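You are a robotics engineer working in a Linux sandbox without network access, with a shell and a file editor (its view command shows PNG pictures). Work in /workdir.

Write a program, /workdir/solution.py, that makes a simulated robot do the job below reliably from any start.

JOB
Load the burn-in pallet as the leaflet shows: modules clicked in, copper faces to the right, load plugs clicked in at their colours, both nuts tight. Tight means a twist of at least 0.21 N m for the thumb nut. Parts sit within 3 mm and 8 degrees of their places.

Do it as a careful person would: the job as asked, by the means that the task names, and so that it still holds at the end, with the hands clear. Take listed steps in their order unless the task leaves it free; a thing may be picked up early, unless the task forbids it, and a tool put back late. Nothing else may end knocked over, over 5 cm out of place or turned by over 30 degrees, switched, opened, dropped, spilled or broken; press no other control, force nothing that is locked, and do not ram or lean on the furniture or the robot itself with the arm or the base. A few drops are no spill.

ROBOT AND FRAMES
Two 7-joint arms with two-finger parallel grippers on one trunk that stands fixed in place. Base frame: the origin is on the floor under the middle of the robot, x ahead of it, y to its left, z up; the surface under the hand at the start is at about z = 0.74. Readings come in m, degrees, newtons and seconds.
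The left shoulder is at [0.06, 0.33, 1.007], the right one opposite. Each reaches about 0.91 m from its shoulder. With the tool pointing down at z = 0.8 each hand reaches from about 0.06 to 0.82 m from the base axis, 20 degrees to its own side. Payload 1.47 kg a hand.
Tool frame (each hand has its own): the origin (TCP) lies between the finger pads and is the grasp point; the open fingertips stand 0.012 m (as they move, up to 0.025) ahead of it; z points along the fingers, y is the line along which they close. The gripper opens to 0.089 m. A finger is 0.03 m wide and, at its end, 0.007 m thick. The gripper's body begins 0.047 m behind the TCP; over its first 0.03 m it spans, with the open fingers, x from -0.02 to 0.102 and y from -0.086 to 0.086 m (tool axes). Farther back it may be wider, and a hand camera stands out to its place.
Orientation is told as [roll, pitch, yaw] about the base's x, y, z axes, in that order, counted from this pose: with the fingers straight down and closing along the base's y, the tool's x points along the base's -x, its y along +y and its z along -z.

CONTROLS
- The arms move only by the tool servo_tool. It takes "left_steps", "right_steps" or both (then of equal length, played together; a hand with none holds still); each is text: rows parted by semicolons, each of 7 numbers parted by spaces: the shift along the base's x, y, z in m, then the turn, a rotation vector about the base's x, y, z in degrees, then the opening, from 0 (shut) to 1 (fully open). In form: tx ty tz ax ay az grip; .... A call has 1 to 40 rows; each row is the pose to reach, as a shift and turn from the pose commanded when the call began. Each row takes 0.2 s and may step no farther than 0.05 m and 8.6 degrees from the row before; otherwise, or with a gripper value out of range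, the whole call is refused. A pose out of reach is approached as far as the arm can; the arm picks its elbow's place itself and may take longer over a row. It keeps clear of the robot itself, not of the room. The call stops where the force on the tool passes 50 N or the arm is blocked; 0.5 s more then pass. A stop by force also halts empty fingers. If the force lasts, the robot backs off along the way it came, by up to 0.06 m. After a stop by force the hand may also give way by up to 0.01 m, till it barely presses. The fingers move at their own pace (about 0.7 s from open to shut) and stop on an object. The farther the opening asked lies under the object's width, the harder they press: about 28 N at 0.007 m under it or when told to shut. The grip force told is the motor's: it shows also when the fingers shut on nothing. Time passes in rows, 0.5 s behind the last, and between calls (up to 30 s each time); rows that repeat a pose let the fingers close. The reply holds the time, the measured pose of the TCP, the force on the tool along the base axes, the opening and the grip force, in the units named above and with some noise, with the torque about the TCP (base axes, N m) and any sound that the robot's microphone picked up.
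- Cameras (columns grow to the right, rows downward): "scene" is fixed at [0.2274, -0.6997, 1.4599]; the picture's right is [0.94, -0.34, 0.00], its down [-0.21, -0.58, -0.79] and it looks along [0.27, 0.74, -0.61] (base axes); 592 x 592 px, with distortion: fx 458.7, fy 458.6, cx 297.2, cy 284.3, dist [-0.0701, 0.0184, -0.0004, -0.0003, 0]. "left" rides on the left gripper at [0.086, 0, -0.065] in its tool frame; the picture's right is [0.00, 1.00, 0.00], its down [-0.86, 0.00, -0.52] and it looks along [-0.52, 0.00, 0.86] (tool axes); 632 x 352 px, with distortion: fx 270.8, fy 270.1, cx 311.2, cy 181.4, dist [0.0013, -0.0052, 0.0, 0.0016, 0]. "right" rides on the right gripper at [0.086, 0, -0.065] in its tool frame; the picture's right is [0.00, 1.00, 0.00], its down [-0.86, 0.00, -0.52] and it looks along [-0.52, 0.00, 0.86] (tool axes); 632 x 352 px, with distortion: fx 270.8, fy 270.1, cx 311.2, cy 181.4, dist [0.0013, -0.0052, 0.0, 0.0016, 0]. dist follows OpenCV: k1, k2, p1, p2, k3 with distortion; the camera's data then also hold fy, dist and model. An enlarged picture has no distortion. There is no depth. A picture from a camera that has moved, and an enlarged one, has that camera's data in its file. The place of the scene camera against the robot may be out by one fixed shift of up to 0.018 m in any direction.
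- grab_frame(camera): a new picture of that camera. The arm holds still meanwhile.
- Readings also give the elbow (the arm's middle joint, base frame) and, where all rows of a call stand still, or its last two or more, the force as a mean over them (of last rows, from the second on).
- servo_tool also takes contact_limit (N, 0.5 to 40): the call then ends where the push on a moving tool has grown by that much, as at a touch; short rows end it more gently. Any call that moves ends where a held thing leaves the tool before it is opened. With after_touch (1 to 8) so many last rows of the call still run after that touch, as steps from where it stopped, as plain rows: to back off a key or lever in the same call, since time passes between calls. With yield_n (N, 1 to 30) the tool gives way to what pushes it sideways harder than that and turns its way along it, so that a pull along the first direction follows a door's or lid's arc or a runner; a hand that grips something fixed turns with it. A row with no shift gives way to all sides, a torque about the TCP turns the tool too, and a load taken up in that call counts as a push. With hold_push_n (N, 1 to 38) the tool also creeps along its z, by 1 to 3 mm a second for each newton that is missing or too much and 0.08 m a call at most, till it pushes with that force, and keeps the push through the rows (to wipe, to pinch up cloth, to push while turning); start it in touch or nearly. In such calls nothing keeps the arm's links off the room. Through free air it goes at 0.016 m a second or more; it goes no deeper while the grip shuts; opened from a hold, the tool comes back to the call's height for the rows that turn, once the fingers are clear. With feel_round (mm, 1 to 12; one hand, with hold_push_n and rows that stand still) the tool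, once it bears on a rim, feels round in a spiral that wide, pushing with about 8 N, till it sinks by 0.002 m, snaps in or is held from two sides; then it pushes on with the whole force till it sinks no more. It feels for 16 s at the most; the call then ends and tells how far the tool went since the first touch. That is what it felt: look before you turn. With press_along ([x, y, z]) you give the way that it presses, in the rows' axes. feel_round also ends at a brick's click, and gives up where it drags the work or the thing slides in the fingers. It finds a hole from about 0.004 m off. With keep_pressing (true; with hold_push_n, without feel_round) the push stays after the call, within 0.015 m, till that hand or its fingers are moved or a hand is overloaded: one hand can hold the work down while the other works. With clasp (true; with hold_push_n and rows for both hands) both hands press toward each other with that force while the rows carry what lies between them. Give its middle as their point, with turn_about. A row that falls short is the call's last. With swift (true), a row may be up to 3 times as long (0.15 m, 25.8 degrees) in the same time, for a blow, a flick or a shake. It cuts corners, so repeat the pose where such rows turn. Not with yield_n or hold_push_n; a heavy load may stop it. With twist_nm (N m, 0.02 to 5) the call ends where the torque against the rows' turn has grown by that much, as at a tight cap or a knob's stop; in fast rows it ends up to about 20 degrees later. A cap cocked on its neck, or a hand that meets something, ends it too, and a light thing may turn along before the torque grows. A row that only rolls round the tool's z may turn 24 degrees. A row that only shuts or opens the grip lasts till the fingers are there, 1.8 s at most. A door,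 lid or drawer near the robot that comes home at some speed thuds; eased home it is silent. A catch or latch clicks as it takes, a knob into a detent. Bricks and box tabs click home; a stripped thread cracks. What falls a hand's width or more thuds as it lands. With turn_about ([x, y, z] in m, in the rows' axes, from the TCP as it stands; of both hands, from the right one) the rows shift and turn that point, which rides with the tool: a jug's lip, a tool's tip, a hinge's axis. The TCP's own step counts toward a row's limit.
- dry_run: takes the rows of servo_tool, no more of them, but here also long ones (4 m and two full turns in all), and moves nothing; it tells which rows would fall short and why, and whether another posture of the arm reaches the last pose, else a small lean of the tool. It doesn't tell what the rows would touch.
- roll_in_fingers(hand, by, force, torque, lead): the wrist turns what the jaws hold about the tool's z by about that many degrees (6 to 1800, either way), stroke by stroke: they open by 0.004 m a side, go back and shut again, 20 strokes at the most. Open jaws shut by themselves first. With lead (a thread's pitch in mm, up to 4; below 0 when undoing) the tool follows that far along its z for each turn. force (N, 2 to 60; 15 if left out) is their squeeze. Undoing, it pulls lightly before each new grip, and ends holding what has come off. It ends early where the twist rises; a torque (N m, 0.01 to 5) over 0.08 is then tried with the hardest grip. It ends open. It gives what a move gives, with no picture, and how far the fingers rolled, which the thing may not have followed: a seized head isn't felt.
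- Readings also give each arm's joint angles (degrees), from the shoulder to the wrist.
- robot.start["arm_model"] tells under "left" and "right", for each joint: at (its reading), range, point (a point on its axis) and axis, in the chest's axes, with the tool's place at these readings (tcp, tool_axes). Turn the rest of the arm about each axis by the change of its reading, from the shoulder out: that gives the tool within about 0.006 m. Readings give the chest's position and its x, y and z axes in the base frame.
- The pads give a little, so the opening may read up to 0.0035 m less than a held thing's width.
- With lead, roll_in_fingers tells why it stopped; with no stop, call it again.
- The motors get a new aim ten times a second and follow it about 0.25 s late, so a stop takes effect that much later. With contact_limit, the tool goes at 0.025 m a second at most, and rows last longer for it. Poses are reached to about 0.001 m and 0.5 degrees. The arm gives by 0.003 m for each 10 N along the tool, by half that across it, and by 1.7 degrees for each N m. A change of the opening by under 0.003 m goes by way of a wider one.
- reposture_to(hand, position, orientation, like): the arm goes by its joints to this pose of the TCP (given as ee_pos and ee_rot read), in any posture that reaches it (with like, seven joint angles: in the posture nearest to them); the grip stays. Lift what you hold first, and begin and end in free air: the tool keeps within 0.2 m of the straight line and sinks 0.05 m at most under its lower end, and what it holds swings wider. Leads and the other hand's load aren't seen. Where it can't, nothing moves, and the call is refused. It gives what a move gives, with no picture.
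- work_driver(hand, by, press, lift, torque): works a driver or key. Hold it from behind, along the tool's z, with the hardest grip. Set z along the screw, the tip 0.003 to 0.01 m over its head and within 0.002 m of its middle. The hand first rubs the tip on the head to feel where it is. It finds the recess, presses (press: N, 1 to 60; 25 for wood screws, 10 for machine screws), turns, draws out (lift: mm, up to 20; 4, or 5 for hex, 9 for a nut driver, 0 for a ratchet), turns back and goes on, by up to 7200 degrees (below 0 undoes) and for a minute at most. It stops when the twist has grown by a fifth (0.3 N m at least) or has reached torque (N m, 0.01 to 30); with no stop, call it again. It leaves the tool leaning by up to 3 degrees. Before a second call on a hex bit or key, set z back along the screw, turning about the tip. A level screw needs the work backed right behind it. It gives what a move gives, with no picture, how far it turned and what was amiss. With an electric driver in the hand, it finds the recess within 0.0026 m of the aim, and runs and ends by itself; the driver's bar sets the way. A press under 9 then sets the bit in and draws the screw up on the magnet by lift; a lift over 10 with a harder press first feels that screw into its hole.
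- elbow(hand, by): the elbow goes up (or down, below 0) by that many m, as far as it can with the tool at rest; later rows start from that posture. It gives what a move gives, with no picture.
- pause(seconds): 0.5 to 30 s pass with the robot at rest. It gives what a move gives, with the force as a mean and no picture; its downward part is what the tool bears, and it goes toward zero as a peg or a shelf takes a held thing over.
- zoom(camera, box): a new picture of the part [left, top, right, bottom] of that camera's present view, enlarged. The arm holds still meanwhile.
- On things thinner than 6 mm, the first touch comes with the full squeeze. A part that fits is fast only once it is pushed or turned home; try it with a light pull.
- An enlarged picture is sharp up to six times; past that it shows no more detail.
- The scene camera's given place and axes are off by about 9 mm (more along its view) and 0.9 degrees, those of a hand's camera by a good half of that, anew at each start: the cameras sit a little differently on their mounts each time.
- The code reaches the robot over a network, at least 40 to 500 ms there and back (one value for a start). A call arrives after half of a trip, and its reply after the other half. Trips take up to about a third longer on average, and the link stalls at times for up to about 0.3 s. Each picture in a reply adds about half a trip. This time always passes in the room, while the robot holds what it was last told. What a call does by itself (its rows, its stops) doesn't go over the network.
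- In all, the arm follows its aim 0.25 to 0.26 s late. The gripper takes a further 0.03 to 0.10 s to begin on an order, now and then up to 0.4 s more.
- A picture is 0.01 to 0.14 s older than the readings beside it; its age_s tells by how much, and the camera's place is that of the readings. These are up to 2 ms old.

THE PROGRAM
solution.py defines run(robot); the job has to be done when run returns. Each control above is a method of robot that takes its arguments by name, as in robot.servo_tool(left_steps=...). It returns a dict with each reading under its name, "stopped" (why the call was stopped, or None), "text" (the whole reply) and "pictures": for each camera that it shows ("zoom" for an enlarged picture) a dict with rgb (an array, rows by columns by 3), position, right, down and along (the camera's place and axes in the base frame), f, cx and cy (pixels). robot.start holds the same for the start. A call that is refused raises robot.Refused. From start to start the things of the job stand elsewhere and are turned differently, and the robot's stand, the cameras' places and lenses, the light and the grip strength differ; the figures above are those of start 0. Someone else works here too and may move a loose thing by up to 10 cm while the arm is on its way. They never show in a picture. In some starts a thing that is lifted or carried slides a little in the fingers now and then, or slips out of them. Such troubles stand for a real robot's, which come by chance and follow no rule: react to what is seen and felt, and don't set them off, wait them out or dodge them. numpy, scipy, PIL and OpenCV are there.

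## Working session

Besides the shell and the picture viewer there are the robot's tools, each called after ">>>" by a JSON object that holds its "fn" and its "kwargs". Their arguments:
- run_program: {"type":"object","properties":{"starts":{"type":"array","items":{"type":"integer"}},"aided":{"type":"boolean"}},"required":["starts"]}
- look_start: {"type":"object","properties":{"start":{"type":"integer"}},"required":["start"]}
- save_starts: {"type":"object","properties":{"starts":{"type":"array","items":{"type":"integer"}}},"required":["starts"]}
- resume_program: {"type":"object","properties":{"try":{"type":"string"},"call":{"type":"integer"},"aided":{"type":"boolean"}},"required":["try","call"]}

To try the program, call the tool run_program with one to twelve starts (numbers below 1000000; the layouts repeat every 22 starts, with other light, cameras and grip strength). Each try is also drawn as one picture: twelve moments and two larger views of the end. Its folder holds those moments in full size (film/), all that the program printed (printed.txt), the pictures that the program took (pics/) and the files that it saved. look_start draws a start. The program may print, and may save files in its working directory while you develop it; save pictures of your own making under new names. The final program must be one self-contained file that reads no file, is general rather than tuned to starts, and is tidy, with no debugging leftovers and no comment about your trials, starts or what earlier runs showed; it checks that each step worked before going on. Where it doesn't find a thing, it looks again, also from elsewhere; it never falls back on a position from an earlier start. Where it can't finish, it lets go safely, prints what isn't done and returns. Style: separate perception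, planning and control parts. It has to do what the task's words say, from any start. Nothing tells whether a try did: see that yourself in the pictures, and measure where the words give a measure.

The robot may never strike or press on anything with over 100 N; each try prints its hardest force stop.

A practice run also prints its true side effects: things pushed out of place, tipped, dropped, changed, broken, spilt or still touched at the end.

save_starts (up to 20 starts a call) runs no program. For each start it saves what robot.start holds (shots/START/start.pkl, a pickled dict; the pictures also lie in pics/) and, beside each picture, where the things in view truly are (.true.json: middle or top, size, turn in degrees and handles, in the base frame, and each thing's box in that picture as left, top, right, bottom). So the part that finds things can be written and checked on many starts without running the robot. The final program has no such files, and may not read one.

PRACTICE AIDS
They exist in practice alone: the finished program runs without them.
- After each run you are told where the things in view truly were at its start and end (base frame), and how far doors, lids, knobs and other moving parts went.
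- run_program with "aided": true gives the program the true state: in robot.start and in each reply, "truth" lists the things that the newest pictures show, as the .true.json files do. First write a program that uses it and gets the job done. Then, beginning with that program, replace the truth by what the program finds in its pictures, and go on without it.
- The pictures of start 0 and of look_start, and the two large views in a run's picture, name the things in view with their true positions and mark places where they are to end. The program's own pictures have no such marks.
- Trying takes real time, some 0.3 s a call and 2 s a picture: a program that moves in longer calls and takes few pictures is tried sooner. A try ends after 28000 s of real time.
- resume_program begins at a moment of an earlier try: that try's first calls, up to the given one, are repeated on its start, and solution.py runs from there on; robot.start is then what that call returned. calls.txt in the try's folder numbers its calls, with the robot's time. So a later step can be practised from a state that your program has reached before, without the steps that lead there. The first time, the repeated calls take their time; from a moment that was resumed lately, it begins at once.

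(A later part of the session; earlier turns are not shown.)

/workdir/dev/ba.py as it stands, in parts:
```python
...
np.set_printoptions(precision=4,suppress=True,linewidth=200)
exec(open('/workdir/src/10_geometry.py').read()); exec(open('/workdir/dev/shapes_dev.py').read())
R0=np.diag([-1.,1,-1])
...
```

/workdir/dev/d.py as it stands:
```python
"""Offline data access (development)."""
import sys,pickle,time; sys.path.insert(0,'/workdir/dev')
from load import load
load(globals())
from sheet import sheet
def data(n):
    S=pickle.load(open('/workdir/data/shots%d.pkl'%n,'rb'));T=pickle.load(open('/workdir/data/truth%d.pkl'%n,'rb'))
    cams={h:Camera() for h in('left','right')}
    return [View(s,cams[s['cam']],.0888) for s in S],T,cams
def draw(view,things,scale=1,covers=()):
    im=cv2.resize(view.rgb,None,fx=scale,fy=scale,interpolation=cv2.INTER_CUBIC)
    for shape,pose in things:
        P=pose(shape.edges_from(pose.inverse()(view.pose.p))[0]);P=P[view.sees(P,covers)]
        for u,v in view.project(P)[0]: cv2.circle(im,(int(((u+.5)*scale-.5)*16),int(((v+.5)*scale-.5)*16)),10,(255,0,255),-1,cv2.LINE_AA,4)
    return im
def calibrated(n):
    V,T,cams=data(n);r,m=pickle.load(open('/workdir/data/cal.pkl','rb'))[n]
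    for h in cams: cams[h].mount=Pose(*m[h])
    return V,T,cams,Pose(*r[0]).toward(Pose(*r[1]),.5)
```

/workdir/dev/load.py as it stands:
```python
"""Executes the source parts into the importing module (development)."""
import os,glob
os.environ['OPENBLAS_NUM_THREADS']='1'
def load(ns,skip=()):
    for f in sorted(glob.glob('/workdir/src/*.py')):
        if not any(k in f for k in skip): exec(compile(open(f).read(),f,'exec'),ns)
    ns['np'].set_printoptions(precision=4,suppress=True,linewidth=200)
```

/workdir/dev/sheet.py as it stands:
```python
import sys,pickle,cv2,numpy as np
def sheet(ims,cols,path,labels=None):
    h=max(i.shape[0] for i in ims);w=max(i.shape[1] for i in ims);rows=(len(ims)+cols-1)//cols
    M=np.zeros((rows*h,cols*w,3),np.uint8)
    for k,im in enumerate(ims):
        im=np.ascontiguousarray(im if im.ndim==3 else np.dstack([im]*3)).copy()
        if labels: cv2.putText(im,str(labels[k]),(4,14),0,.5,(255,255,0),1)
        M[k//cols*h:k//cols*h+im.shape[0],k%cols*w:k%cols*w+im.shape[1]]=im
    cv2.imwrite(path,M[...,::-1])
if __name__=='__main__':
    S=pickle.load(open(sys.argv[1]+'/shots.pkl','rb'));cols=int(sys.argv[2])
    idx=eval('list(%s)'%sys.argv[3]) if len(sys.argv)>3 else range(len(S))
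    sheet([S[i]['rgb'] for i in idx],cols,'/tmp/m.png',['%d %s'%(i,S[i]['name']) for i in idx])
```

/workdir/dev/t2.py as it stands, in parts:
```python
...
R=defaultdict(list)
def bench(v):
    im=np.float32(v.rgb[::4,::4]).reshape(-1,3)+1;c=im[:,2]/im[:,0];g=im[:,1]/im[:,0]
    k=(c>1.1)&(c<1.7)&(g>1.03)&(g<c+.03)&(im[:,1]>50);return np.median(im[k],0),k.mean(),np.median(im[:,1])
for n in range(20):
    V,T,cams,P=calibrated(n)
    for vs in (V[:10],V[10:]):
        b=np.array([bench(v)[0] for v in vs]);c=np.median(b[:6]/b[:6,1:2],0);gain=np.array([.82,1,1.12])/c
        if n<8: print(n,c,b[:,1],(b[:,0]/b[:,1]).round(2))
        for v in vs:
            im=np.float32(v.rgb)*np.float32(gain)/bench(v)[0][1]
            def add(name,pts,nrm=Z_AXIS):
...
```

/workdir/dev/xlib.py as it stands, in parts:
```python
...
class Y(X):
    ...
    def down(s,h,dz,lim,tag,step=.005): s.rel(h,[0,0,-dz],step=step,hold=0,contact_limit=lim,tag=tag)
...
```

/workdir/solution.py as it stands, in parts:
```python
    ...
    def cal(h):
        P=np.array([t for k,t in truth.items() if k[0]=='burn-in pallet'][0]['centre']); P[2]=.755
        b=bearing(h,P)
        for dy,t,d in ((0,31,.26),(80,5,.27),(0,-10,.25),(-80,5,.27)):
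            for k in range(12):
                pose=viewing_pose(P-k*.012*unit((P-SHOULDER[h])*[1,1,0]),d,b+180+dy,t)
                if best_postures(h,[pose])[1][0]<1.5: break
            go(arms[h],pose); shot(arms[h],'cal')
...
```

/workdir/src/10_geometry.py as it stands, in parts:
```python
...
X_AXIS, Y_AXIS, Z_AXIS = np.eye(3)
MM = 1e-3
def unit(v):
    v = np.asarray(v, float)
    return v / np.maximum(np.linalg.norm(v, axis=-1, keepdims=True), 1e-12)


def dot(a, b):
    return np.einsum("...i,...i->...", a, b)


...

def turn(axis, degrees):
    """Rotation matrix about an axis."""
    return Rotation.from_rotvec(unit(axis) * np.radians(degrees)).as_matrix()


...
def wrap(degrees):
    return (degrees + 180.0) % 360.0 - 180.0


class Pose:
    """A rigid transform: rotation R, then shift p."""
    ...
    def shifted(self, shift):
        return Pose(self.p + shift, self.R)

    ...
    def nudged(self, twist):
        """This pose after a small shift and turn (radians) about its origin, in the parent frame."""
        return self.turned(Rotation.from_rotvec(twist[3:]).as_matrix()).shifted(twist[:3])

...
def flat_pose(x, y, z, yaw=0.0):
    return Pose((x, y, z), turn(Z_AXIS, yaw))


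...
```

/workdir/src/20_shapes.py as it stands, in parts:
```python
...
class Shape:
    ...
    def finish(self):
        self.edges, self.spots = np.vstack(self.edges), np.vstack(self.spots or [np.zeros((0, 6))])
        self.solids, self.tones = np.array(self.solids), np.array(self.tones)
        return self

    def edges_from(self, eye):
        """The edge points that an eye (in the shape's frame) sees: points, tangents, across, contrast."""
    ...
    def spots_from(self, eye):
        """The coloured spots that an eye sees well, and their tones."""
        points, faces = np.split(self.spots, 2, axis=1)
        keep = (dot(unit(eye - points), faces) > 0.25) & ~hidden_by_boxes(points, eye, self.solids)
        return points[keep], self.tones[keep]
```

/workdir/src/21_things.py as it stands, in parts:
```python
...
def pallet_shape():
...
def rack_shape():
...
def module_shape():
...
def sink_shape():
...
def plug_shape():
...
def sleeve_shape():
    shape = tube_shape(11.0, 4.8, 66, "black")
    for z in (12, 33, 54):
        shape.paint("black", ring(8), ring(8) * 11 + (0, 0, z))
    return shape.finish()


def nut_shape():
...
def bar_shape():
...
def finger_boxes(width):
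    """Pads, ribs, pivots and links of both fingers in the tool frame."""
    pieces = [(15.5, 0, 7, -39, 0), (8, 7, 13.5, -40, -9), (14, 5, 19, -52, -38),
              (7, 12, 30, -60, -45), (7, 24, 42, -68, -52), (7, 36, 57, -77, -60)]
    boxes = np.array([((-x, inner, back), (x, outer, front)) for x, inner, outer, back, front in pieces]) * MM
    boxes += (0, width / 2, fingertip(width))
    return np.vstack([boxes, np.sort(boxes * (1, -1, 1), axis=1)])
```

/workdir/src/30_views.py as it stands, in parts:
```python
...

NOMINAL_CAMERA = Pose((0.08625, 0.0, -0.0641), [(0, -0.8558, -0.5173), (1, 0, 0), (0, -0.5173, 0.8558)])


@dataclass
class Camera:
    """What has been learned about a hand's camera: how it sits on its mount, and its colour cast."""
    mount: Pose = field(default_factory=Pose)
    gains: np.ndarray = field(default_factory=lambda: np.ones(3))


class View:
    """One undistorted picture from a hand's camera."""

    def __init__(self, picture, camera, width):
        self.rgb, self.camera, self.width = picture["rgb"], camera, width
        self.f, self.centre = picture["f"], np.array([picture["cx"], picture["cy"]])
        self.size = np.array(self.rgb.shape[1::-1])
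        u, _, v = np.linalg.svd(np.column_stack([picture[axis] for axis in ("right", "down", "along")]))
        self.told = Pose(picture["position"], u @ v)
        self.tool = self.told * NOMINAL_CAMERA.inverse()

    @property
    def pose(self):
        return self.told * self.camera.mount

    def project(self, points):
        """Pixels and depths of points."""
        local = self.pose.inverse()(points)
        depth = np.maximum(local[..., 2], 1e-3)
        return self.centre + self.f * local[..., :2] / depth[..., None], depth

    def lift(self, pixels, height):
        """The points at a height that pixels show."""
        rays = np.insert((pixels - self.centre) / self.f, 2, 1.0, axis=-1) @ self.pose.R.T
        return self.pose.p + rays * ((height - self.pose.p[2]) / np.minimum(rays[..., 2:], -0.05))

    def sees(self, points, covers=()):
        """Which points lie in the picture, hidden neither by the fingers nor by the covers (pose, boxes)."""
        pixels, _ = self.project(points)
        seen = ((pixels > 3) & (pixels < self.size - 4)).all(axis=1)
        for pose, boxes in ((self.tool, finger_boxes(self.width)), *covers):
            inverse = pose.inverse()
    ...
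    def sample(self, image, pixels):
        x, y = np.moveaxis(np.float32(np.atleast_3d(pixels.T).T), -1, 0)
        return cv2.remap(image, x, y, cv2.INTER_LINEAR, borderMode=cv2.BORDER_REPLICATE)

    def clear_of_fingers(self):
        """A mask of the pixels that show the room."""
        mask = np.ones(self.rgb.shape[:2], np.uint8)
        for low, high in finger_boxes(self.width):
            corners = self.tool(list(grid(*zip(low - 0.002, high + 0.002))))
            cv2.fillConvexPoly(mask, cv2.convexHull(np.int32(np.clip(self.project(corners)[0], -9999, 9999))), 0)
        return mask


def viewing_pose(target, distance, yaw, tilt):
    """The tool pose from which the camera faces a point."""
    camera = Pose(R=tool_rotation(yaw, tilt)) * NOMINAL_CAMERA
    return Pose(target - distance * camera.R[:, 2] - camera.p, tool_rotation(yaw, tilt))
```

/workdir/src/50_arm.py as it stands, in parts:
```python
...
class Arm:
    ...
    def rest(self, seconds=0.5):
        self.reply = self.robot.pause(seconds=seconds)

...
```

```bash
cd /workdir/dev; python3 - <<'E'
s=open('t2.py').read()
s=s.replace(s[s.index('def bench'):s.index('for n in range')],'''def px(v): return np.float32(v.rgb[::4,::4]).reshape(-1,3)[v.clear_of_fingers()[::4,::4].ravel()>0]+1
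def level(v,gain):
    im=px(v)*gain;k=np.abs(im/im[:,1:2]-[.82,1,1.1]).max(1)<.05;return np.median(im[k,1]),k.mean(),np.median(im[:,1])
''')
s=s.replace(s[s.index('        b=np.array'):s.index('        for v in vs')],'''        im=np.vstack([px(v) for v in vs[:6]]);ch=im/im[:,1:2];c=np.median(ch,0)
        for i in range(3): c=np.median(ch[np.abs(ch-c).max(1)<.06],0)
        gain=np.array([.82,1,1.1])/c;b=np.array([level(v,gain) for v in vs]);print(n,c.round(2),b[:,0].round(0),(b[:,2]/b[:,0]).round(2))
''').replace('bench(v)[0][1]','np.float32(level(v,gain)[0])')
open('t2.py','w').write(s)
E
python3 t2.py | awk 'NR%3==1 || NR>40'
```

```text
0 [0.85 1.   1.05] [130. 129. 130. 123. 135. 142. 142. 139. 135. 132.] [0.98 1.   1.02 1.02 0.98 0.96 0.96 0.94 0.86 0.95]
1 [0.85 1.   1.03] [143. 147. 120. 115. 127. 147. 140. 120. 126. 111.] [0.98 0.97 0.98 1.01 0.99 0.97 0.96 0.96 0.87 0.94]
3 [0.83 1.   1.1 ] [168. 143. 146. 135. 169. 181. 167. 186. 181. 182.] [0.96 0.99 1.01 1.03 0.99 0.96 0.97 0.94 0.89 0.93]
4 [0.89 1.   0.98] [156. 143. 115. 130. 130. 143. 123. 126. 137. 113.] [0.98 0.98 1.01 1.01 0.95 0.98 0.94 0.93 0.85 0.97]
6 [0.88 1.   1.03] [157. 134. 142. 130. 137. 157. 156. 123. 130. 139.] [0.96 1.   1.01 1.   0.99 0.98 0.97 0.93 0.87 0.96]
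7 [0.82 1.   1.04] [165. 146. 144. 132. 137. 169. 149. 128. 133. 139.] [0.96 0.98 0.99 1.   0.96 0.97 0.95 0.96 0.83 0.89]
9 [1.02 1.   0.99] [117. 112. 101.  98. 102. 123. 100. 105. 114. 113.] [0.97 1.   1.02 1.01 0.97 0.97 0.94 0.94 0.86 0.91]
10 [0.9  1.   1.01] [176. 155. 139. 145. 151. 172. 156. 148. 143. 143.] [0.98 0.97 0.99 1.02 0.98 0.97 0.96 0.94 0.87 0.97]
12 [0.91 1.   1.02] [127. 110. 114. 114. 107. 125. 106. 119. 114. 122.] [0.97 1.   1.03 1.01 0.97 0.97 0.94 0.94 0.84 0.95]
13 [0.85 1.   1.07] [138. 141. 130. 124. 131. 146. 149. 129. 126. 134.] [0.99 0.99 1.   1.01 0.98 0.99 0.97 0.98 0.91 0.96]
15 [0.96 1.   0.98] [123. 120. 108. 117. 120. 129. 134. 122. 124. 132.] [0.97 1.01 1.02 1.03 0.98 0.98 0.96 0.96 0.91 0.95]
16 [0.86 1.   1.04] [137. 128. 126. 116. 128. 135. 120. 120. 125. 120.] [0.99 0.98 1.   1.   0.96 0.97 0.97 0.97 0.85 0.94]
18 [0.83 1.   1.1 ] [155. 147. 133. 126. 138. 154. 138. 140. 127. 145.] [0.96 0.99 1.02 1.02 0.98 0.96 0.93 0.94 0.89 0.93]
19 [0.86 1.   1.04] [129. 131. 105. 105. 103. 139. 138. 130. 123. 111.] [0.97 0.98 1.   1.   0.99 0.95 0.97 0.94 0.91 0.94]
bar                189 [218. 218. 219. 220. 220.] [0.72 0.73 0.79 0.83 0.84] [0.97 1.04 1.21 1.47 1.71]
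board              2143 [ 77. 130. 145. 152. 178.] [0.06 0.09 0.42 0.71 0.77] [0.42 0.63 0.83 1.36 1.64]
copper             599 [19. 22. 24. 27. 32.] [0.37 0.62 0.79 0.89 0.95] [0.37 0.44 0.51 0.6  0.68]
label blue         90 [219. 219. 221. 223. 223.] [0.49 0.53 0.66 0.77 0.79] [0.88 0.98 1.11 1.29 1.31]
label orange       90 [17. 18. 19. 23. 24.] [0.59 0.66 0.71 0.86 0.91] [1.06 1.2  1.39 1.53 1.61]
label red          89 [1. 2. 3. 4. 4.] [0.49 0.53 0.63 0.75 0.81] [0.85 0.95 1.1  1.25 1.31]
label white        86 [ 91. 100. 128. 180. 214.] [0.02 0.02 0.03 0.05 0.06] [1.11 1.29 1.48 1.63 1.68]
label yellow       89 [47. 47. 49. 52. 53.] [0.58 0.62 0.71 0.89 0.93] [1.04 1.21 1.37 1.49 1.59]
modblack           191 [  2.  88. 188. 273. 357.] [0.04 0.15 0.5  1.   1.  ] [0.   0.   0.01 0.04 0.08]
modlabel           651 [ 80.  86.  98. 115. 135.] [0.03 0.03 0.04 0.05 0.05] [1.03 1.09 1.21 1.34 1.41]
sleeve             611 [ 20.  50. 166. 201. 212.] [0.02 0.04 0.12 0.32 0.48] [0.06 0.09 0.18 0.27 0.43]
white load plug    302 [ 77. 106. 162. 219. 252.] [0.01 0.02 0.03 0.06 0.13] [0.91 1.41 1.71 1.93 2.07]
yellow load plug   271 [48. 50. 53. 58. 61.] [0.51 0.6  0.77 0.86 0.9 ] [1.34 1.46 1.6  1.8  1.91]
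```

```bash
cd /workdir; python3 - <<'E'
s=open('src/30_views.py').read()
s=s.replace('''NOMINAL_CAMERA = Pose((0.08625, 0.0, -0.0641), [(0, -0.8558, -0.5173), (1, 0, 0), (0, -0.5173, 0.8558)])
''','''NOMINAL_CAMERA = Pose((0.08625, 0.0, -0.0641), [(0, -0.8558, -0.5173), (1, 0, 0), (0, -0.5173, 0.8558)])
BENCH_TINT = np.array([0.84, 1.0, 1.14])

# Ranges of hue (degrees), saturation, and brightness against the picture's median.
TONES = {
    "black": ((-20, 340), (0.0, 1.0), (0.0, 0.38)),
    "white": ((-20, 340), (0.0, 0.13), (0.8, 9.0)),
    "grey": ((-20, 340), (0.0, 0.18), (0.4, 9.0)),
    "bench": ((180, 235), (0.12, 0.42), (0.4, 9.0)),
    "copper": ((8, 40), (0.3, 1.0), (0.2, 0.95)),
    "green": ((115, 175), (0.35, 1.0), (0.25, 9.0)),
    "blue": ((205, 240), (0.48, 1.0), (0.25, 9.0)),
    "red": ((-20, 10), (0.35, 1.0), (0.25, 9.0)),
    "orange": ((10, 35), (0.4, 1.0), (0.3, 9.0)),
    "yellow": ((35, 70), (0.4, 1.0), (0.3, 9.0)),
}


def has_tone(hsv, tone):
    if tone == "plug":
        return np.any([has_tone(hsv, colour) for colour in COLOURS], axis=0)
    low, high = np.transpose(TONES[tone])
    return ((hsv >= low) & (hsv <= high)).all(axis=-1)
''')
s=s.replace('''    """What has been learned about a hand's camera: how it sits on its mount, and its colour cast."""
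    mount: Pose = field(default_factory=Pose)
''','''    """What has been learned about a hand's camera: its mount, its arm's offset, its colour cast."""
    mount: Pose = field(default_factory=Pose)
    shift: np.ndarray = field(default_factory=lambda: np.zeros(3))
''')
s=s.replace('''        self.tool = self.told * NOMINAL_CAMERA.inverse()

    @property
    def pose(self):
        return self.told * self.camera.mount
''','''
    @property
    def pose(self):
        return self.told.shifted(self.camera.shift) * self.camera.mount

    @property
    def tool(self):
        return self.told.shifted(self.camera.shift) * NOMINAL_CAMERA.inverse()

    @cached_property
    def level(self):
        return max(np.median(self.rgb[..., 1][self.clear_of_fingers() > 0]), 1.0)
''')
s=s.replace('''    def clear_of_fingers(self):''','''    def balanced(self, rgb):
        """Colours of this picture as hue, saturation and brightness, free of cast and exposure."""
        hsv = cv2.cvtColor(np.float32(rgb * self.camera.gains / self.level), cv2.COLOR_RGB2HSV)
        hsv[..., 0] = (hsv[..., 0] + 20) % 360 - 20
        return hsv

    def colours_at(self, points):
        return self.balanced(self.sample(self.rgb, self.project(points)[0][None]))[0]

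    def clear_of_fingers(self):''')
s=s.replace("x, y = np.moveaxis(np.float32(np.atleast_3d(pixels.T).T), -1, 0)\n        return cv2.remap(image, x, y,","return cv2.remap(image, np.float32(pixels), None,")
s=s.replace('''def viewing_pose''','''def balance_white(views):
    """Learn a camera's colour cast from pictures that show mostly bench."""
    pixels = np.vstack([view.rgb[view.clear_of_fingers() > 0][::17] for view in views]) + 1.0
    tints = pixels / pixels[:, 1:2]
    tint = np.median(tints, axis=0)
    for _ in range(3):
        tint = np.median(tints[np.abs(tints - tint).max(axis=1) < 0.06], axis=0)
    views[0].camera.gains = BENCH_TINT / tint


def viewing_pose''')
open('src/30_views.py','w').write(s)
E
cat > src/32_fit.py <<'E'
# =============================================================================
# Perception: fitting shapes to edges
# =============================================================================

EDGE_STEP = 0.5
WEAK_EDGE = 3.0


def slack(shift, degrees, axes=np.eye(3)):
    """How far a pose may be off along and about three axes, as six twists."""
    return np.diag(np.hstack([shift, np.radians(degrees)])) @ np.kron(np.eye(2), axes.T)


class EdgeScan:
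    """The edges that a picture shows on short lines across the edges of a shape.

    Each row belongs to one visible point of the shape: where on its line edges peak (offsets, m) and
    how clearly (weights), and how the point moves along the line with a twist of shape or camera.
    """

    def __init__(self, shape, pose, view, reach, covers):
        camera = view.pose
        points, tangents, across, contrast = shape.edges_from(pose.inverse()(camera.p))
        seen = view.sees(pose(points), covers)
        self.count = seen.sum()
        if not self.count:
            return
        points = pose(points[seen])
        normals = unit(np.cross(tangents[seen] @ pose.R.T, points - camera.p))
        normals *= np.where(dot(normals, across[seen] @ pose.R.T) < 0, -1.0, 1.0)[:, None]
        self.motion = np.hstack([normals, np.cross(points - pose.p, normals),
                                 -normals @ camera.R, -np.cross(points - camera.p, normals) @ camera.R])
        pixels, depth = view.project(points)
        in_picture = normals @ camera.R[:, :2]
        self.pixel = depth / view.f * np.linalg.norm(in_picture, axis=1)
        self.noise = np.hypot(0.6 * self.pixel, 0.4 * MM)
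        self.reach = np.maximum(reach, 1.6 * self.pixel)
        self._find_peaks(view, pixels, unit(in_picture), contrast[seen, None])

    def _find_peaks(self, view, pixels, normals, contrast):
        half = int(np.median(self.reach / self.pixel) / EDGE_STEP) + 6
        steps = EDGE_STEP * np.arange(-half, half + 1)
        lines, sideways = pixels[:, None] + steps[:, None] * normals[:, None], normals[:, None, ::-1] * (-1, 1)
        profile = sum(np.float32(view.sample(view.rgb, lines + k * sideways)) for k in (-1, 0, 1)) / 3
        slope = ndimage.gaussian_filter1d(profile, 0.8 / EDGE_STEP, axis=1, order=1) / EDGE_STEP
        strength = np.where(contrast != 0, np.maximum(contrast * slope.mean(axis=2), 0), np.sqrt(dot(slope, slope) / 3))
        before, here, after = strength[:, :-2], strength[:, 1:-1], strength[:, 2:]
        between = np.clip(0.5 * (before - after) / np.minimum(before - 2 * here + after, -1e-6), -1, 1)
        self.offsets = (steps[1:-1] + EDGE_STEP * between) * self.pixel[:, None]
        self.weights = ((here > before) & (here >= after)) * here ** 2 / (here ** 2 + WEAK_EDGE ** 2)

    def nearest(self, spread):
        """For each point the offset and weight of the clearest edge, allowing for its distance."""
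        merit = self.weights * np.exp(-0.5 * (self.offsets / spread[:, None]) ** 2)
        best = (np.arange(self.count), merit.argmax(axis=1))
        return self.offsets[best], self.weights[best], merit[best]

    def votes(self, twists):
        """How many points would lie on an edge after each twist of the shape."""
        spread = self.noise / self.pixel / EDGE_STEP
        field = ndimage.gaussian_filter1d(self.weights, np.median(spread), axis=1) * np.median(spread)
        steps = (self.motion[:, :6] / (self.pixel[:, None] * EDGE_STEP)) @ twists.T + field.shape[1] / 2
        return np.take_along_axis(field, np.clip(steps.astype(int), 0, field.shape[1] - 1), axis=1).sum(axis=0)


def scan_edges(shape, pose, views, reach, covers):
    return [scan for scan in (EdgeScan(shape, pose, view, reach, covers) for view in views) if scan.count]


def search_shape(shape, pose, views, freedom, covers=()):
    """Try every pose within a freedom of up to three ways, in steps of about 1 mm, and keep the best."""
    ways = freedom[freedom.any(axis=1)]
    travel = np.linalg.norm(ways[:, :3], axis=1) + np.linalg.norm(ways[:, 3:], axis=1) * shape.radius
    shares = np.array(list(grid(*(np.linspace(-1, 1, 2 * min(int(t / MM), 10) + 3) for t in travel))))
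    scans = scan_edges(shape, pose, views, np.linalg.norm(travel), covers)
    votes = sum(scan.votes(shares @ ways) for scan in scans) * (1 - 0.02 * dot(shares, shares))
    return pose.nudged(shares[np.argmax(votes)] @ ways) if scans else pose


def fit_shape(shape, pose, views, freedom, reaches=(2, 1.5, 1), covers=(), mount_freedom=None):
    """Move a shape until its edges lie on those of the pictures, looking less far (mm) at each pass.

    With a mount freedom, the mount of the views' camera is corrected as well.
    """
    twists = np.zeros((12, 12))
    twists[:6, :6], twists[6:, 6:] = freedom, 0 if mount_freedom is None else mount_freedom
    moved = np.zeros(12)
    for reach in np.array(reaches) * MM:
        scans = scan_edges(shape, pose, views, reach, covers)
        if not scans:
            break
        error, weight, _ = np.hstack([scan.nearest(0.7 * scan.reach) for scan in scans])
        noise, scale = np.hstack([(scan.noise, 0.3 * scan.reach) for scan in scans])
        jacobian, step = np.vstack([scan.motion for scan in scans]) @ twists.T, np.zeros(12)
        for _ in range(6):
            weighted = jacobian.T * (weight / noise ** 2 / (1 + ((error - jacobian @ step) / scale) ** 2))
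            step = np.linalg.solve(weighted @ jacobian + np.eye(12), weighted @ error - moved)
        moved += step
        pose = pose.nudged((step @ twists)[:6])
        if mount_freedom is not None:
            views[0].camera.mount = views[0].camera.mount * Pose().nudged((step @ twists)[6:])
    return pose


def edge_support(shape, pose, views, covers=()):
    """The share of a shape's visible edges that the pictures bear out."""
    scans = scan_edges(shape, pose, views, 1.0 * MM, covers)
    return sum(scan.nearest(scan.noise)[2].sum() for scan in scans) / max(sum(scan.count for scan in scans), 20)


def tone_support(shape, pose, views, covers=()):
    """The share of a shape's visible spots that have their colour."""
    good, total = 1.0, 1.0
    for view in views:
        points, tones = shape.spots_from(pose.inverse()(view.pose.p))
        seen = view.sees(pose(points), covers)
        if seen.any():
            hsv, tones = view.colours_at(pose(points[seen])), tones[seen]
            good += sum(has_tone(hsv[tones == tone], tone).sum() for tone in set(tones))
            total += seen.sum()
    return good / total


def likeness(shape, pose, views, covers=()):
    return edge_support(shape, pose, views, covers) * tone_support(shape, pose, views, covers)
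E
python3 - <<'E'
s=open('/workdir/src/20_shapes.py').read()
s=s.replace('''        self.solids, self.tones = np.array(self.solids), np.array(self.tones)
''','''        self.solids, self.tones = np.array(self.solids), np.array(self.tones)
        self.radius = np.linalg.norm(self.edges[:, :3], axis=1).max()
''')
open('/workdir/src/20_shapes.py','w').write(s)
E
cat > src/22_kinds.py <<'E'
HALF_TURN = turn(Z_AXIS, 180)
UPRIGHT, INVERTED = np.eye(3), turn(Y_AXIS, 180)
X_UP, X_DOWN, Y_UP, Y_DOWN = turn(Y_AXIS, -90), turn(Y_AXIS, 90), turn(X_AXIS, 90), turn(X_AXIS, -90)


@dataclass(eq=False)
class Kind:
    """A kind of thing. Lengths are in mm.

    rests: the ways it can lie, the usual one first. twins: turns about its middle that leave it as it is.
    """
    name: str
    shape: Shape
    low: tuple
    high: tuple
    rests: tuple = (UPRIGHT,)
    twins: tuple = (UPRIGHT, HALF_TURN)
    is_round: bool = False

    @cached_property
    def corners(self):
        return np.array(list(grid(*zip(self.low, self.high)))) * MM

    @cached_property
    def middle(self):
        return self.corners.mean(axis=0)

    def resting(self, rest, x, y, floor, yaw):
        """Its pose when it lies on a floor with its middle over a point."""
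        R = turn(Z_AXIS, yaw) @ rest
        return Pose((x, y, floor) - (R @ self.middle) * (1, 1, 0) - (self.corners @ R[2]).min() * Z_AXIS, R)


PALLET = Kind("pallet", pallet_shape(), (-170, -85, 0), (170, 85, BOARD_TOP), twins=(UPRIGHT,))
RACK = Kind("rack", rack_shape(), (-20, -92, 0), (20, 92, RACK_TOP))
MODULE = Kind("power module", module_shape(), (-10, -45, 0), (10, 45, 42),
              (UPRIGHT, X_UP, X_DOWN, INVERTED, Y_UP, Y_DOWN), twins=(UPRIGHT,))
SINK = Kind("heat sink", sink_shape(), (-19, -20.4, 0), (19, 20.4, 54), (UPRIGHT, X_UP, Y_UP, INVERTED))
PLUG = Kind("load plug", plug_shape(), (-16, -8, -14), (16, 8, 28), (Y_UP, X_UP, INVERTED))
SLEEVE = Kind("sleeve", sleeve_shape(), (-11, -11, 0), (11, 11, 66), (UPRIGHT, X_UP), (UPRIGHT, INVERTED), True)
BAR = Kind("locking bar", bar_shape(), (-165, -14, 0), (165, 14, 12), (UPRIGHT, Y_UP))
NUT = Kind("thumb nut", nut_shape(), (-15, -15, 0), (15, 15, 18), (UPRIGHT,), (UPRIGHT,), True)
E
cat > src/34_detect.py <<'E'
# =============================================================================
# Perception: finding things
# =============================================================================

class Chart:
    """A square grid over a piece of the bench; rows run along x, columns along y."""

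    def __init__(self, low, high, cell):
        self.low, self.cell = np.array(low[:2], float), cell
        self.shape = tuple(np.int32(np.ceil((np.array(high[:2]) - self.low) / cell)))

    def cells(self, points):
        return (np.asarray(points)[..., :2] - self.low) / self.cell

    def places(self, cells):
        return self.low + np.asarray(cells) * self.cell

    def flatten(self, view, image, height, border=cv2.BORDER_REPLICATE):
        """An image of a view, laid onto a level plane."""
        inverse = view.pose.inverse()
        lens = np.array([(view.f, 0, view.centre[0]), (0, view.f, view.centre[1]), (0, 0, 1)])
        plane = np.column_stack([self.cell * inverse.R[:, 1], self.cell * inverse.R[:, 0], inverse((*self.low, height))])
        flags = cv2.INTER_LINEAR | cv2.WARP_INVERSE_MAP
        return cv2.warpPerspective(image, lens @ plane, self.shape[::-1], flags=flags, borderMode=border)

    def coverage(self, view, height):
        """Where a view shows a level plane."""
        mask = view.clear_of_fingers()
        mask[view.lift(np.dstack(np.indices(mask.shape)[::-1]), height)[..., 2] > height + MM] = 0
        mask = self.flatten(view, mask, height, cv2.BORDER_CONSTANT)
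        return np.float32(cv2.erode(mask, np.ones((3, 3))))

    def edge_directions(self, views, height):
        """The direction of edges on a level plane (as cosine and sine of twice the angle), fused over views."""
        total, weight = np.zeros((2, *self.shape), np.float32), np.zeros(self.shape, np.float32)
        for view in views:
            flat = self.flatten(view, cv2.GaussianBlur(np.float32(view.rgb), None, 0.7), height)
            gx, gy = cv2.Sobel(flat, -1, 0, 1, scale=1 / 8), cv2.Sobel(flat, -1, 1, 0, scale=1 / 8)
            xx, yy, xy, seen = dot(gx, gx), dot(gy, gy), dot(gx, gy), self.coverage(view, height)
            total += np.array([xx - yy, 2 * xy]) * seen / (xx + yy + 3 * (2 * WEAK_EDGE) ** 2)
            weight += seen
        return total / (weight + 0.2)


def outline_from_above(kind, rest):
    """The edge points of a resting thing's top, their directions, and the top's height."""
    pose = kind.resting(rest, 0, 0, 0, 0)
    points, tangents, _, _ = kind.shape.edges_from(pose.inverse()(100 * Z_AXIS))
    points, tangents = pose(points), tangents @ pose.R.T
    height = np.median(points[:, 2])
    near = np.abs(points[:, 2] - height) < 0.01
    return points[near], np.arctan2(tangents[near, 1], tangents[near, 0]), height


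def candidates(kind, rest, views, chart, floor, allowed, count):
    """The poses at which the top of a resting thing best matches the edges in the pictures."""
    points, directions, height = outline_from_above(kind, rest)
    edges = chart.edge_directions(views, floor + height)
    half = int(np.linalg.norm(points[:, :2], axis=1).max() / chart.cell) + 2
    on_end = abs(rest[2, 2]) > 0.5
    yaws = [0.0] if kind.is_round and on_end else np.linspace(0, 180, int(1.2 * half) + 6, endpoint=False)
    best, best_yaw = np.zeros(chart.shape, np.float32), np.zeros(chart.shape)
    for yaw in yaws:
        cells = tuple(np.int32(np.round(points @ turn(Z_AXIS, yaw).T / chart.cell)[:, :2] + half).T)
        score, doubled = 0, 2 * (directions + np.radians(yaw))
        for channel, values in zip(edges, (-np.cos(doubled), -np.sin(doubled))):
            kernel = np.zeros((2 * half + 1,) * 2, np.float32)
            np.add.at(kernel, cells, values / len(values))
            score = score + cv2.filter2D(channel, -1, kernel, borderType=cv2.BORDER_CONSTANT)
        best_yaw[score > best], best = yaw, np.maximum(score, best)
    best *= allowed
    peaks = np.argwhere((best == ndimage.maximum_filter(best, 9)) & (best > 0.12))
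    peaks = peaks[np.argsort(-best[tuple(peaks.T)])[:count]]
    turns = (0,) if len(yaws) == 1 else (0, 90, 180, 270) if kind in (PLUG, SINK) else (0, 180)
    return [[kind.resting(rest, *chart.places(cell), floor, best_yaw[tuple(cell)] + more) for more in turns] for cell in peaks]


def views_of(point, views, count):
    """The few views that show a point best."""
    views = [view for view in views if view.sees(point[None])[0]]
    return sorted(views, key=lambda view: np.linalg.norm(view.pose.p - point))[:count]


def settle_on_edges(kind, pose, views, covers=(), shift=0.006, degrees=8.0):
    """The nearby pose, at the same height, that best fits the pictures; and how well it does."""
    if kind.is_round and abs(pose.R[2, 2]) > 0.5:
        degrees = 0.0
    freedom = slack((shift, shift, 0), (0, 0, min(degrees, np.degrees(1.5 * shift / kind.shape.radius))))
    pose = fit_shape(kind.shape, search_shape(kind.shape, pose, views, freedom, covers), views, freedom, covers=covers)
    return pose, likeness(kind.shape, pose, views, covers)


def detect(kind, rest, views, chart, floor, allowed, count):
    """Likely poses of a kind of thing, each with its likeness."""
    found = []
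    for poses in candidates(kind, rest, views, chart, floor, allowed, 25 * count):
        near = views_of(poses[0](kind.middle), views, 4)
        poses = [pose for pose in poses if near and tone_support(kind.shape, pose, near) > 0.4]
        if poses:
            found.append(max((settle_on_edges(kind, pose, near) for pose in poses), key=lambda fit: fit[1]))
        if len(found) >= 2 * count + 3:
            break
    return sorted(found, key=lambda fit: -fit[1])
E
cat >> dev/d.py <<'E'
def prepared(n):
    V,T,cams,P=calibrated(n);r,m=pickle.load(open('/workdir/data/cal.pkl','rb'))[n]
    for i,h in enumerate(cams): cams[h].shift=P.p-r[i][0]; balance_white(V[10*i:10*i+6])
    return V,T,cams,P
E
cat > dev/t3.py <<'E'
from d import *
chart=Chart((.26,-.6),(1.0,.74),.002)
for n in eval(sys.argv[1]):
    V,T,cams,P=prepared(n);S=V[:6]+V[10:16]
    xy=chart.places(np.dstack(np.indices(chart.shape)));loc=P.inverse()(np.dstack([xy,np.zeros(chart.shape)]))
    allowed=~((abs(loc[...,0])<.175)&(abs(loc[...,1])<.09))
    print('layout',n)
    for kind,count in ((MODULE,5),(SINK,5),(PLUG,5),(SLEEVE,2),(BAR,1),(NUT,2),(RACK,1)):
        t0=time.time();F=detect(kind,kind.rests[0],S,chart,P.p[2],allowed,count);o=[]
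        for p,s in F[:count+2]:
            c=p(kind.middle);tt=[t for t in T if kind.name in t['name'] and np.linalg.norm(np.array(t['centre'])[:2]-c[:2])<.02]
            o.append('%.2f'%s+('(%.1f,%.0f)'%(np.linalg.norm(np.array(tt[0]['centre'])[:2]-c[:2])*1e3,wrap((p.yaw-tt[0]['yaw'])*(1 if kind is MODULE else 0 if kind.is_round else 2))) if tt else '[%.2f %.2f]'%tuple(c[:2])))
        print('  %-12s %.1fs'%(kind.name,time.time()-t0),' '.join(o))
E
cd dev; python3 t3.py "[3,9]"
```

```text
layout 3
  power module 7.3s 0.78(0.5,-0) 0.75(0.4,-0) 0.72(0.8,-0) 0.71(0.9,0) 0.27[0.81 0.12] 0.24[0.81 0.08] 0.24[0.86 -0.04]
  heat sink    9.1s 0.82(0.6,1) 0.79(0.4,1) 0.74(0.6,-0) 0.74(0.7,-2) 0.65(0.2,3) 0.24[0.79 -0.56] 0.24[0.79 -0.04]
  load plug    4.9s 0.77[0.76 -0.14] 0.58[0.76 -0.22] 0.52[0.89 -0.58] 0.48(14.6,0) 0.45(14.1,-2) 0.43[0.76 -0.15] 0.43[0.75 -0.02]
  sleeve       1.7s 0.75(0.5,0) 0.67(1.1,0) 0.35[0.53 -0.40] 0.28[0.60 -0.40]
  locking bar  10.9s 0.88(0.6,1) 0.48[0.76 0.04] 0.39[0.76 0.01]
  thumb nut    1.7s 0.80[0.53 -0.28] 0.73[0.73 0.33] 0.35[0.50 -0.08] 0.29[0.69 -0.24]
  rack         10.3s 0.69[0.70 -0.16] 0.40[0.70 -0.13] 0.38[0.70 -0.20]
layout 9
  power module 10.4s 0.80(0.4,-0) 0.77(0.5,-0) 0.76(0.6,0) 0.73(0.5,0) 0.72(0.8,-0) 0.26[0.86 -0.05] 0.24[0.81 0.07]
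  heat sink    15.5s 0.81(0.8,-1) 0.80(0.3,1) 0.80(0.4,0) 0.77(0.1,-1) 0.76(1.2,2) 0.30[0.81 -0.03] 0.29[0.81 -0.02]
  load plug    9.2s 0.76[0.64 -0.31] 0.73(0.4,2) 0.68[0.82 -0.32] 0.45[0.83 -0.30] 0.41[0.72 -0.05] 0.40[0.74 0.25] 0.30[0.67 -0.52]
  sleeve       1.6s 0.65(1.3,0) 0.62(0.8,0) 0.41[0.60 -0.45] 0.38[0.53 -0.45]
  locking bar  16.0s 0.89(0.7,1) 0.48[0.73 0.01] 0.36[0.75 0.21]
  thumb nut    1.1s 0.90[0.49 -0.25] 0.70[0.77 0.36] 0.29[0.70 -0.29] 0.25[0.70 -0.21]
  rack         9.3s 0.73[0.71 -0.21] 0.44[0.71 -0.25] 0.37[0.70 -0.18]
```

```bash
cd /workdir; python3 - <<'E'
s=open('src/30_views.py').read()
s=s.replace('''    def clear_of_fingers(self):
        """A mask of the pixels that show the room."""
        mask = np.ones(self.rgb.shape[:2], np.uint8)
        for low, high in finger_boxes(self.width):
            corners = self.tool(list(grid(*zip(low - 0.002, high + 0.002))))
            cv2.fillConvexPoly(mask, cv2.convexHull(np.int32(np.clip(self.project(corners)[0], -9999, 9999))), 0)
        return mask
''','''    def clear_of(self, covers=(), margin=0.002):
        """A mask of the pixels that look down past the fingers and the covers."""
        rows, columns = (np.ogrid[:self.size[1], :self.size[0]][k] - self.centre[1 - k] for k in (0, 1))
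        mask = np.uint8(self.pose.R[2] @ np.array([columns, rows, self.f], object) < -0.2 * self.f)
        for pose, boxes in ((self.tool, finger_boxes(self.width)), *covers):
            for low, high in boxes:
                pixels, depth = self.project(pose(corners_of(low - margin, high + margin)))
                if depth.min() > 0.005:
                    cv2.fillConvexPoly(mask, cv2.convexHull(np.int32(pixels)), 0)
        return mask
''').replace('clear_of_fingers()','clear_of()')
s=s.replace('''        rows, columns = (np.ogrid[:self.size[1], :self.size[0]][k] - self.centre[1 - k] for k in (0, 1))
        mask = np.uint8(self.pose.R[2] @ np.array([columns, rows, self.f], object) < -0.2 * self.f)
''','''        across, down = ((np.arange(count) - centre) / self.f for count, centre in zip(self.size, self.centre))
        rise = self.pose.R[2]
        mask = np.uint8(rise[0] * across + rise[1] * down[:, None] + rise[2] < -0.2)
''')
open('src/30_views.py','w').write(s)
s=open('src/10_geometry.py').read()
s=s.replace('''def turn(axis''','''def corners_of(low, high):
    return np.array(list(itertools.product(*zip(low, high))), float)


def turn(axis''',1)
open('src/10_geometry.py','w').write(s)
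s=open('src/22_kinds.py').read()
s=s.replace("np.array(list(grid(*zip(self.low, self.high)))) * MM","corners_of(self.low, self.high) * MM")
open('src/22_kinds.py','w').write(s)
s=open('src/34_detect.py').read()
a=s.index('    def coverage');b=s.index('    def edge_directions')
s=s[:a]+'''    def marked(self, view, mask, height):
        """The cells of a level plane that lie well inside a mask of a view."""
        return cv2.erode(self.flatten(view, np.uint8(mask), height, cv2.BORDER_CONSTANT), np.ones((3, 3))) > 0

'''+s[b:]
s=s.replace("self.coverage(view, height)","self.marked(view, view.clear_of(), height)")
s=s.replace('''            xx, yy, xy, seen = dot(gx, gx), dot(gy, gy), dot(gx, gy), self''','''            xx, yy, xy = (cv2.transform(product, np.ones((1, 3))) for product in (gx * gx, gy * gy, gx * gy))
            seen = self''')
a=s.index('def outline_from_above');b=s.index('def views_of')
s=s[:a]+'''def outline_from_above(kind, rest):
    """A resting thing's pose about the middle of its top, and that top's edge points, directions and height."""
    pose = kind.resting(rest, 0, 0, 0, 0)
    points, tangents, _, _ = kind.shape.edges_from(pose.inverse()(100 * Z_AXIS))
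    points, tangents = pose(points), tangents @ pose.R.T
    height = np.median(points[:, 2])
    level, near = (np.abs(points[:, 2] - height) < limit for limit in (0.002, 0.01))
    middle = (points[level].min(axis=0) + points[level].max(axis=0)) / 2 * (1, 1, 0)
    return pose.shifted(-middle), points[near] - middle, np.arctan2(tangents[near, 1], tangents[near, 0]), height


def candidates(kind, rest, views, chart, floor, allowed, count):
    """Places where the edges in the pictures match the top of a resting thing: its poses there, turned each way."""
    pose, points, directions, height = outline_from_above(kind, rest)
    edges = chart.edge_directions(views, floor + height)
    half = int(np.linalg.norm(points[:, :2], axis=1).max() / chart.cell) + 2
    yaws = np.linspace(0, 180, min(half + 8, 60), endpoint=False)
    turns = (0, 90, 180, 270) if kind in (PLUG, SINK) else (0, 180)
    if kind.is_round and abs(rest[2, 2]) > 0.5:
        yaws = turns = [0.0]
    elif kind is PLUG:
        yaws = np.hstack([yaws, yaws + 180])
    best, best_yaw = np.zeros(chart.shape, np.float32), np.zeros(chart.shape)
    for yaw in yaws:
        cells = tuple(np.int32(np.round(points @ turn(Z_AXIS, yaw).T / chart.cell)[:, :2] + half).T)
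        score, doubled = 0, 2 * (directions + np.radians(yaw))
        for channel, values in zip(edges, (-np.cos(doubled), -np.sin(doubled))):
            kernel = np.zeros((2 * half + 1,) * 2, np.float32)
            np.add.at(kernel, cells, values / len(values))
            score = score + cv2.filter2D(channel, -1, kernel, borderType=cv2.BORDER_CONSTANT)
        best_yaw[score > best], best = yaw, np.maximum(score, best)
    best *= allowed
    peaks = np.argwhere((best == ndimage.maximum_filter(best, 9)) & (best > 0.12))
    peaks = peaks[np.argsort(-best[tuple(peaks.T)])[:count]]
    return [[flat_pose(*chart.places(cell), floor, best_yaw[tuple(cell)] + more) * pose for more in turns]
            for cell in peaks]


'''+s[b:]
open('src/34_detect.py','w').write(s)
E
cat > dev/t4.py <<'E'
from d import *
chart=Chart((.2,-.7),(1.05,.8),.002);ims=[]
for n in eval(sys.argv[1]):
    V,T,cams,P=prepared(n);S=V[:6]+V[10:16]
    hs=[v.balanced(cv2.GaussianBlur(v.rgb,None,1.)) for v in S]
    free=np.any([chart.marked(v,has_tone(h,'bench')&v.clear_of(),.74) for v,h in zip(S,hs)],0)
    cov=np.sum([chart.marked(v,v.clear_of(),.74) for v,h in zip(S,hs)],0)
    wh=np.sum([chart.marked(v,has_tone(h,'white')&v.clear_of(),.74) for v,h in zip(S,hs)],0)
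    im=np.zeros(chart.shape+(3,),np.uint8);im[cov>0]=(120,0,0);im[(wh>=.5*cov)&(cov>0)]=255;im[free]=(60,80,120);ims.append(im[::-1,::-1])
sheet(ims,3,'/tmp/m.png',eval(sys.argv[1]))
E
cd dev; python3 t4.py "[0,3,4,9,13,15,16,18,19]"
```

```text
(no output)
```

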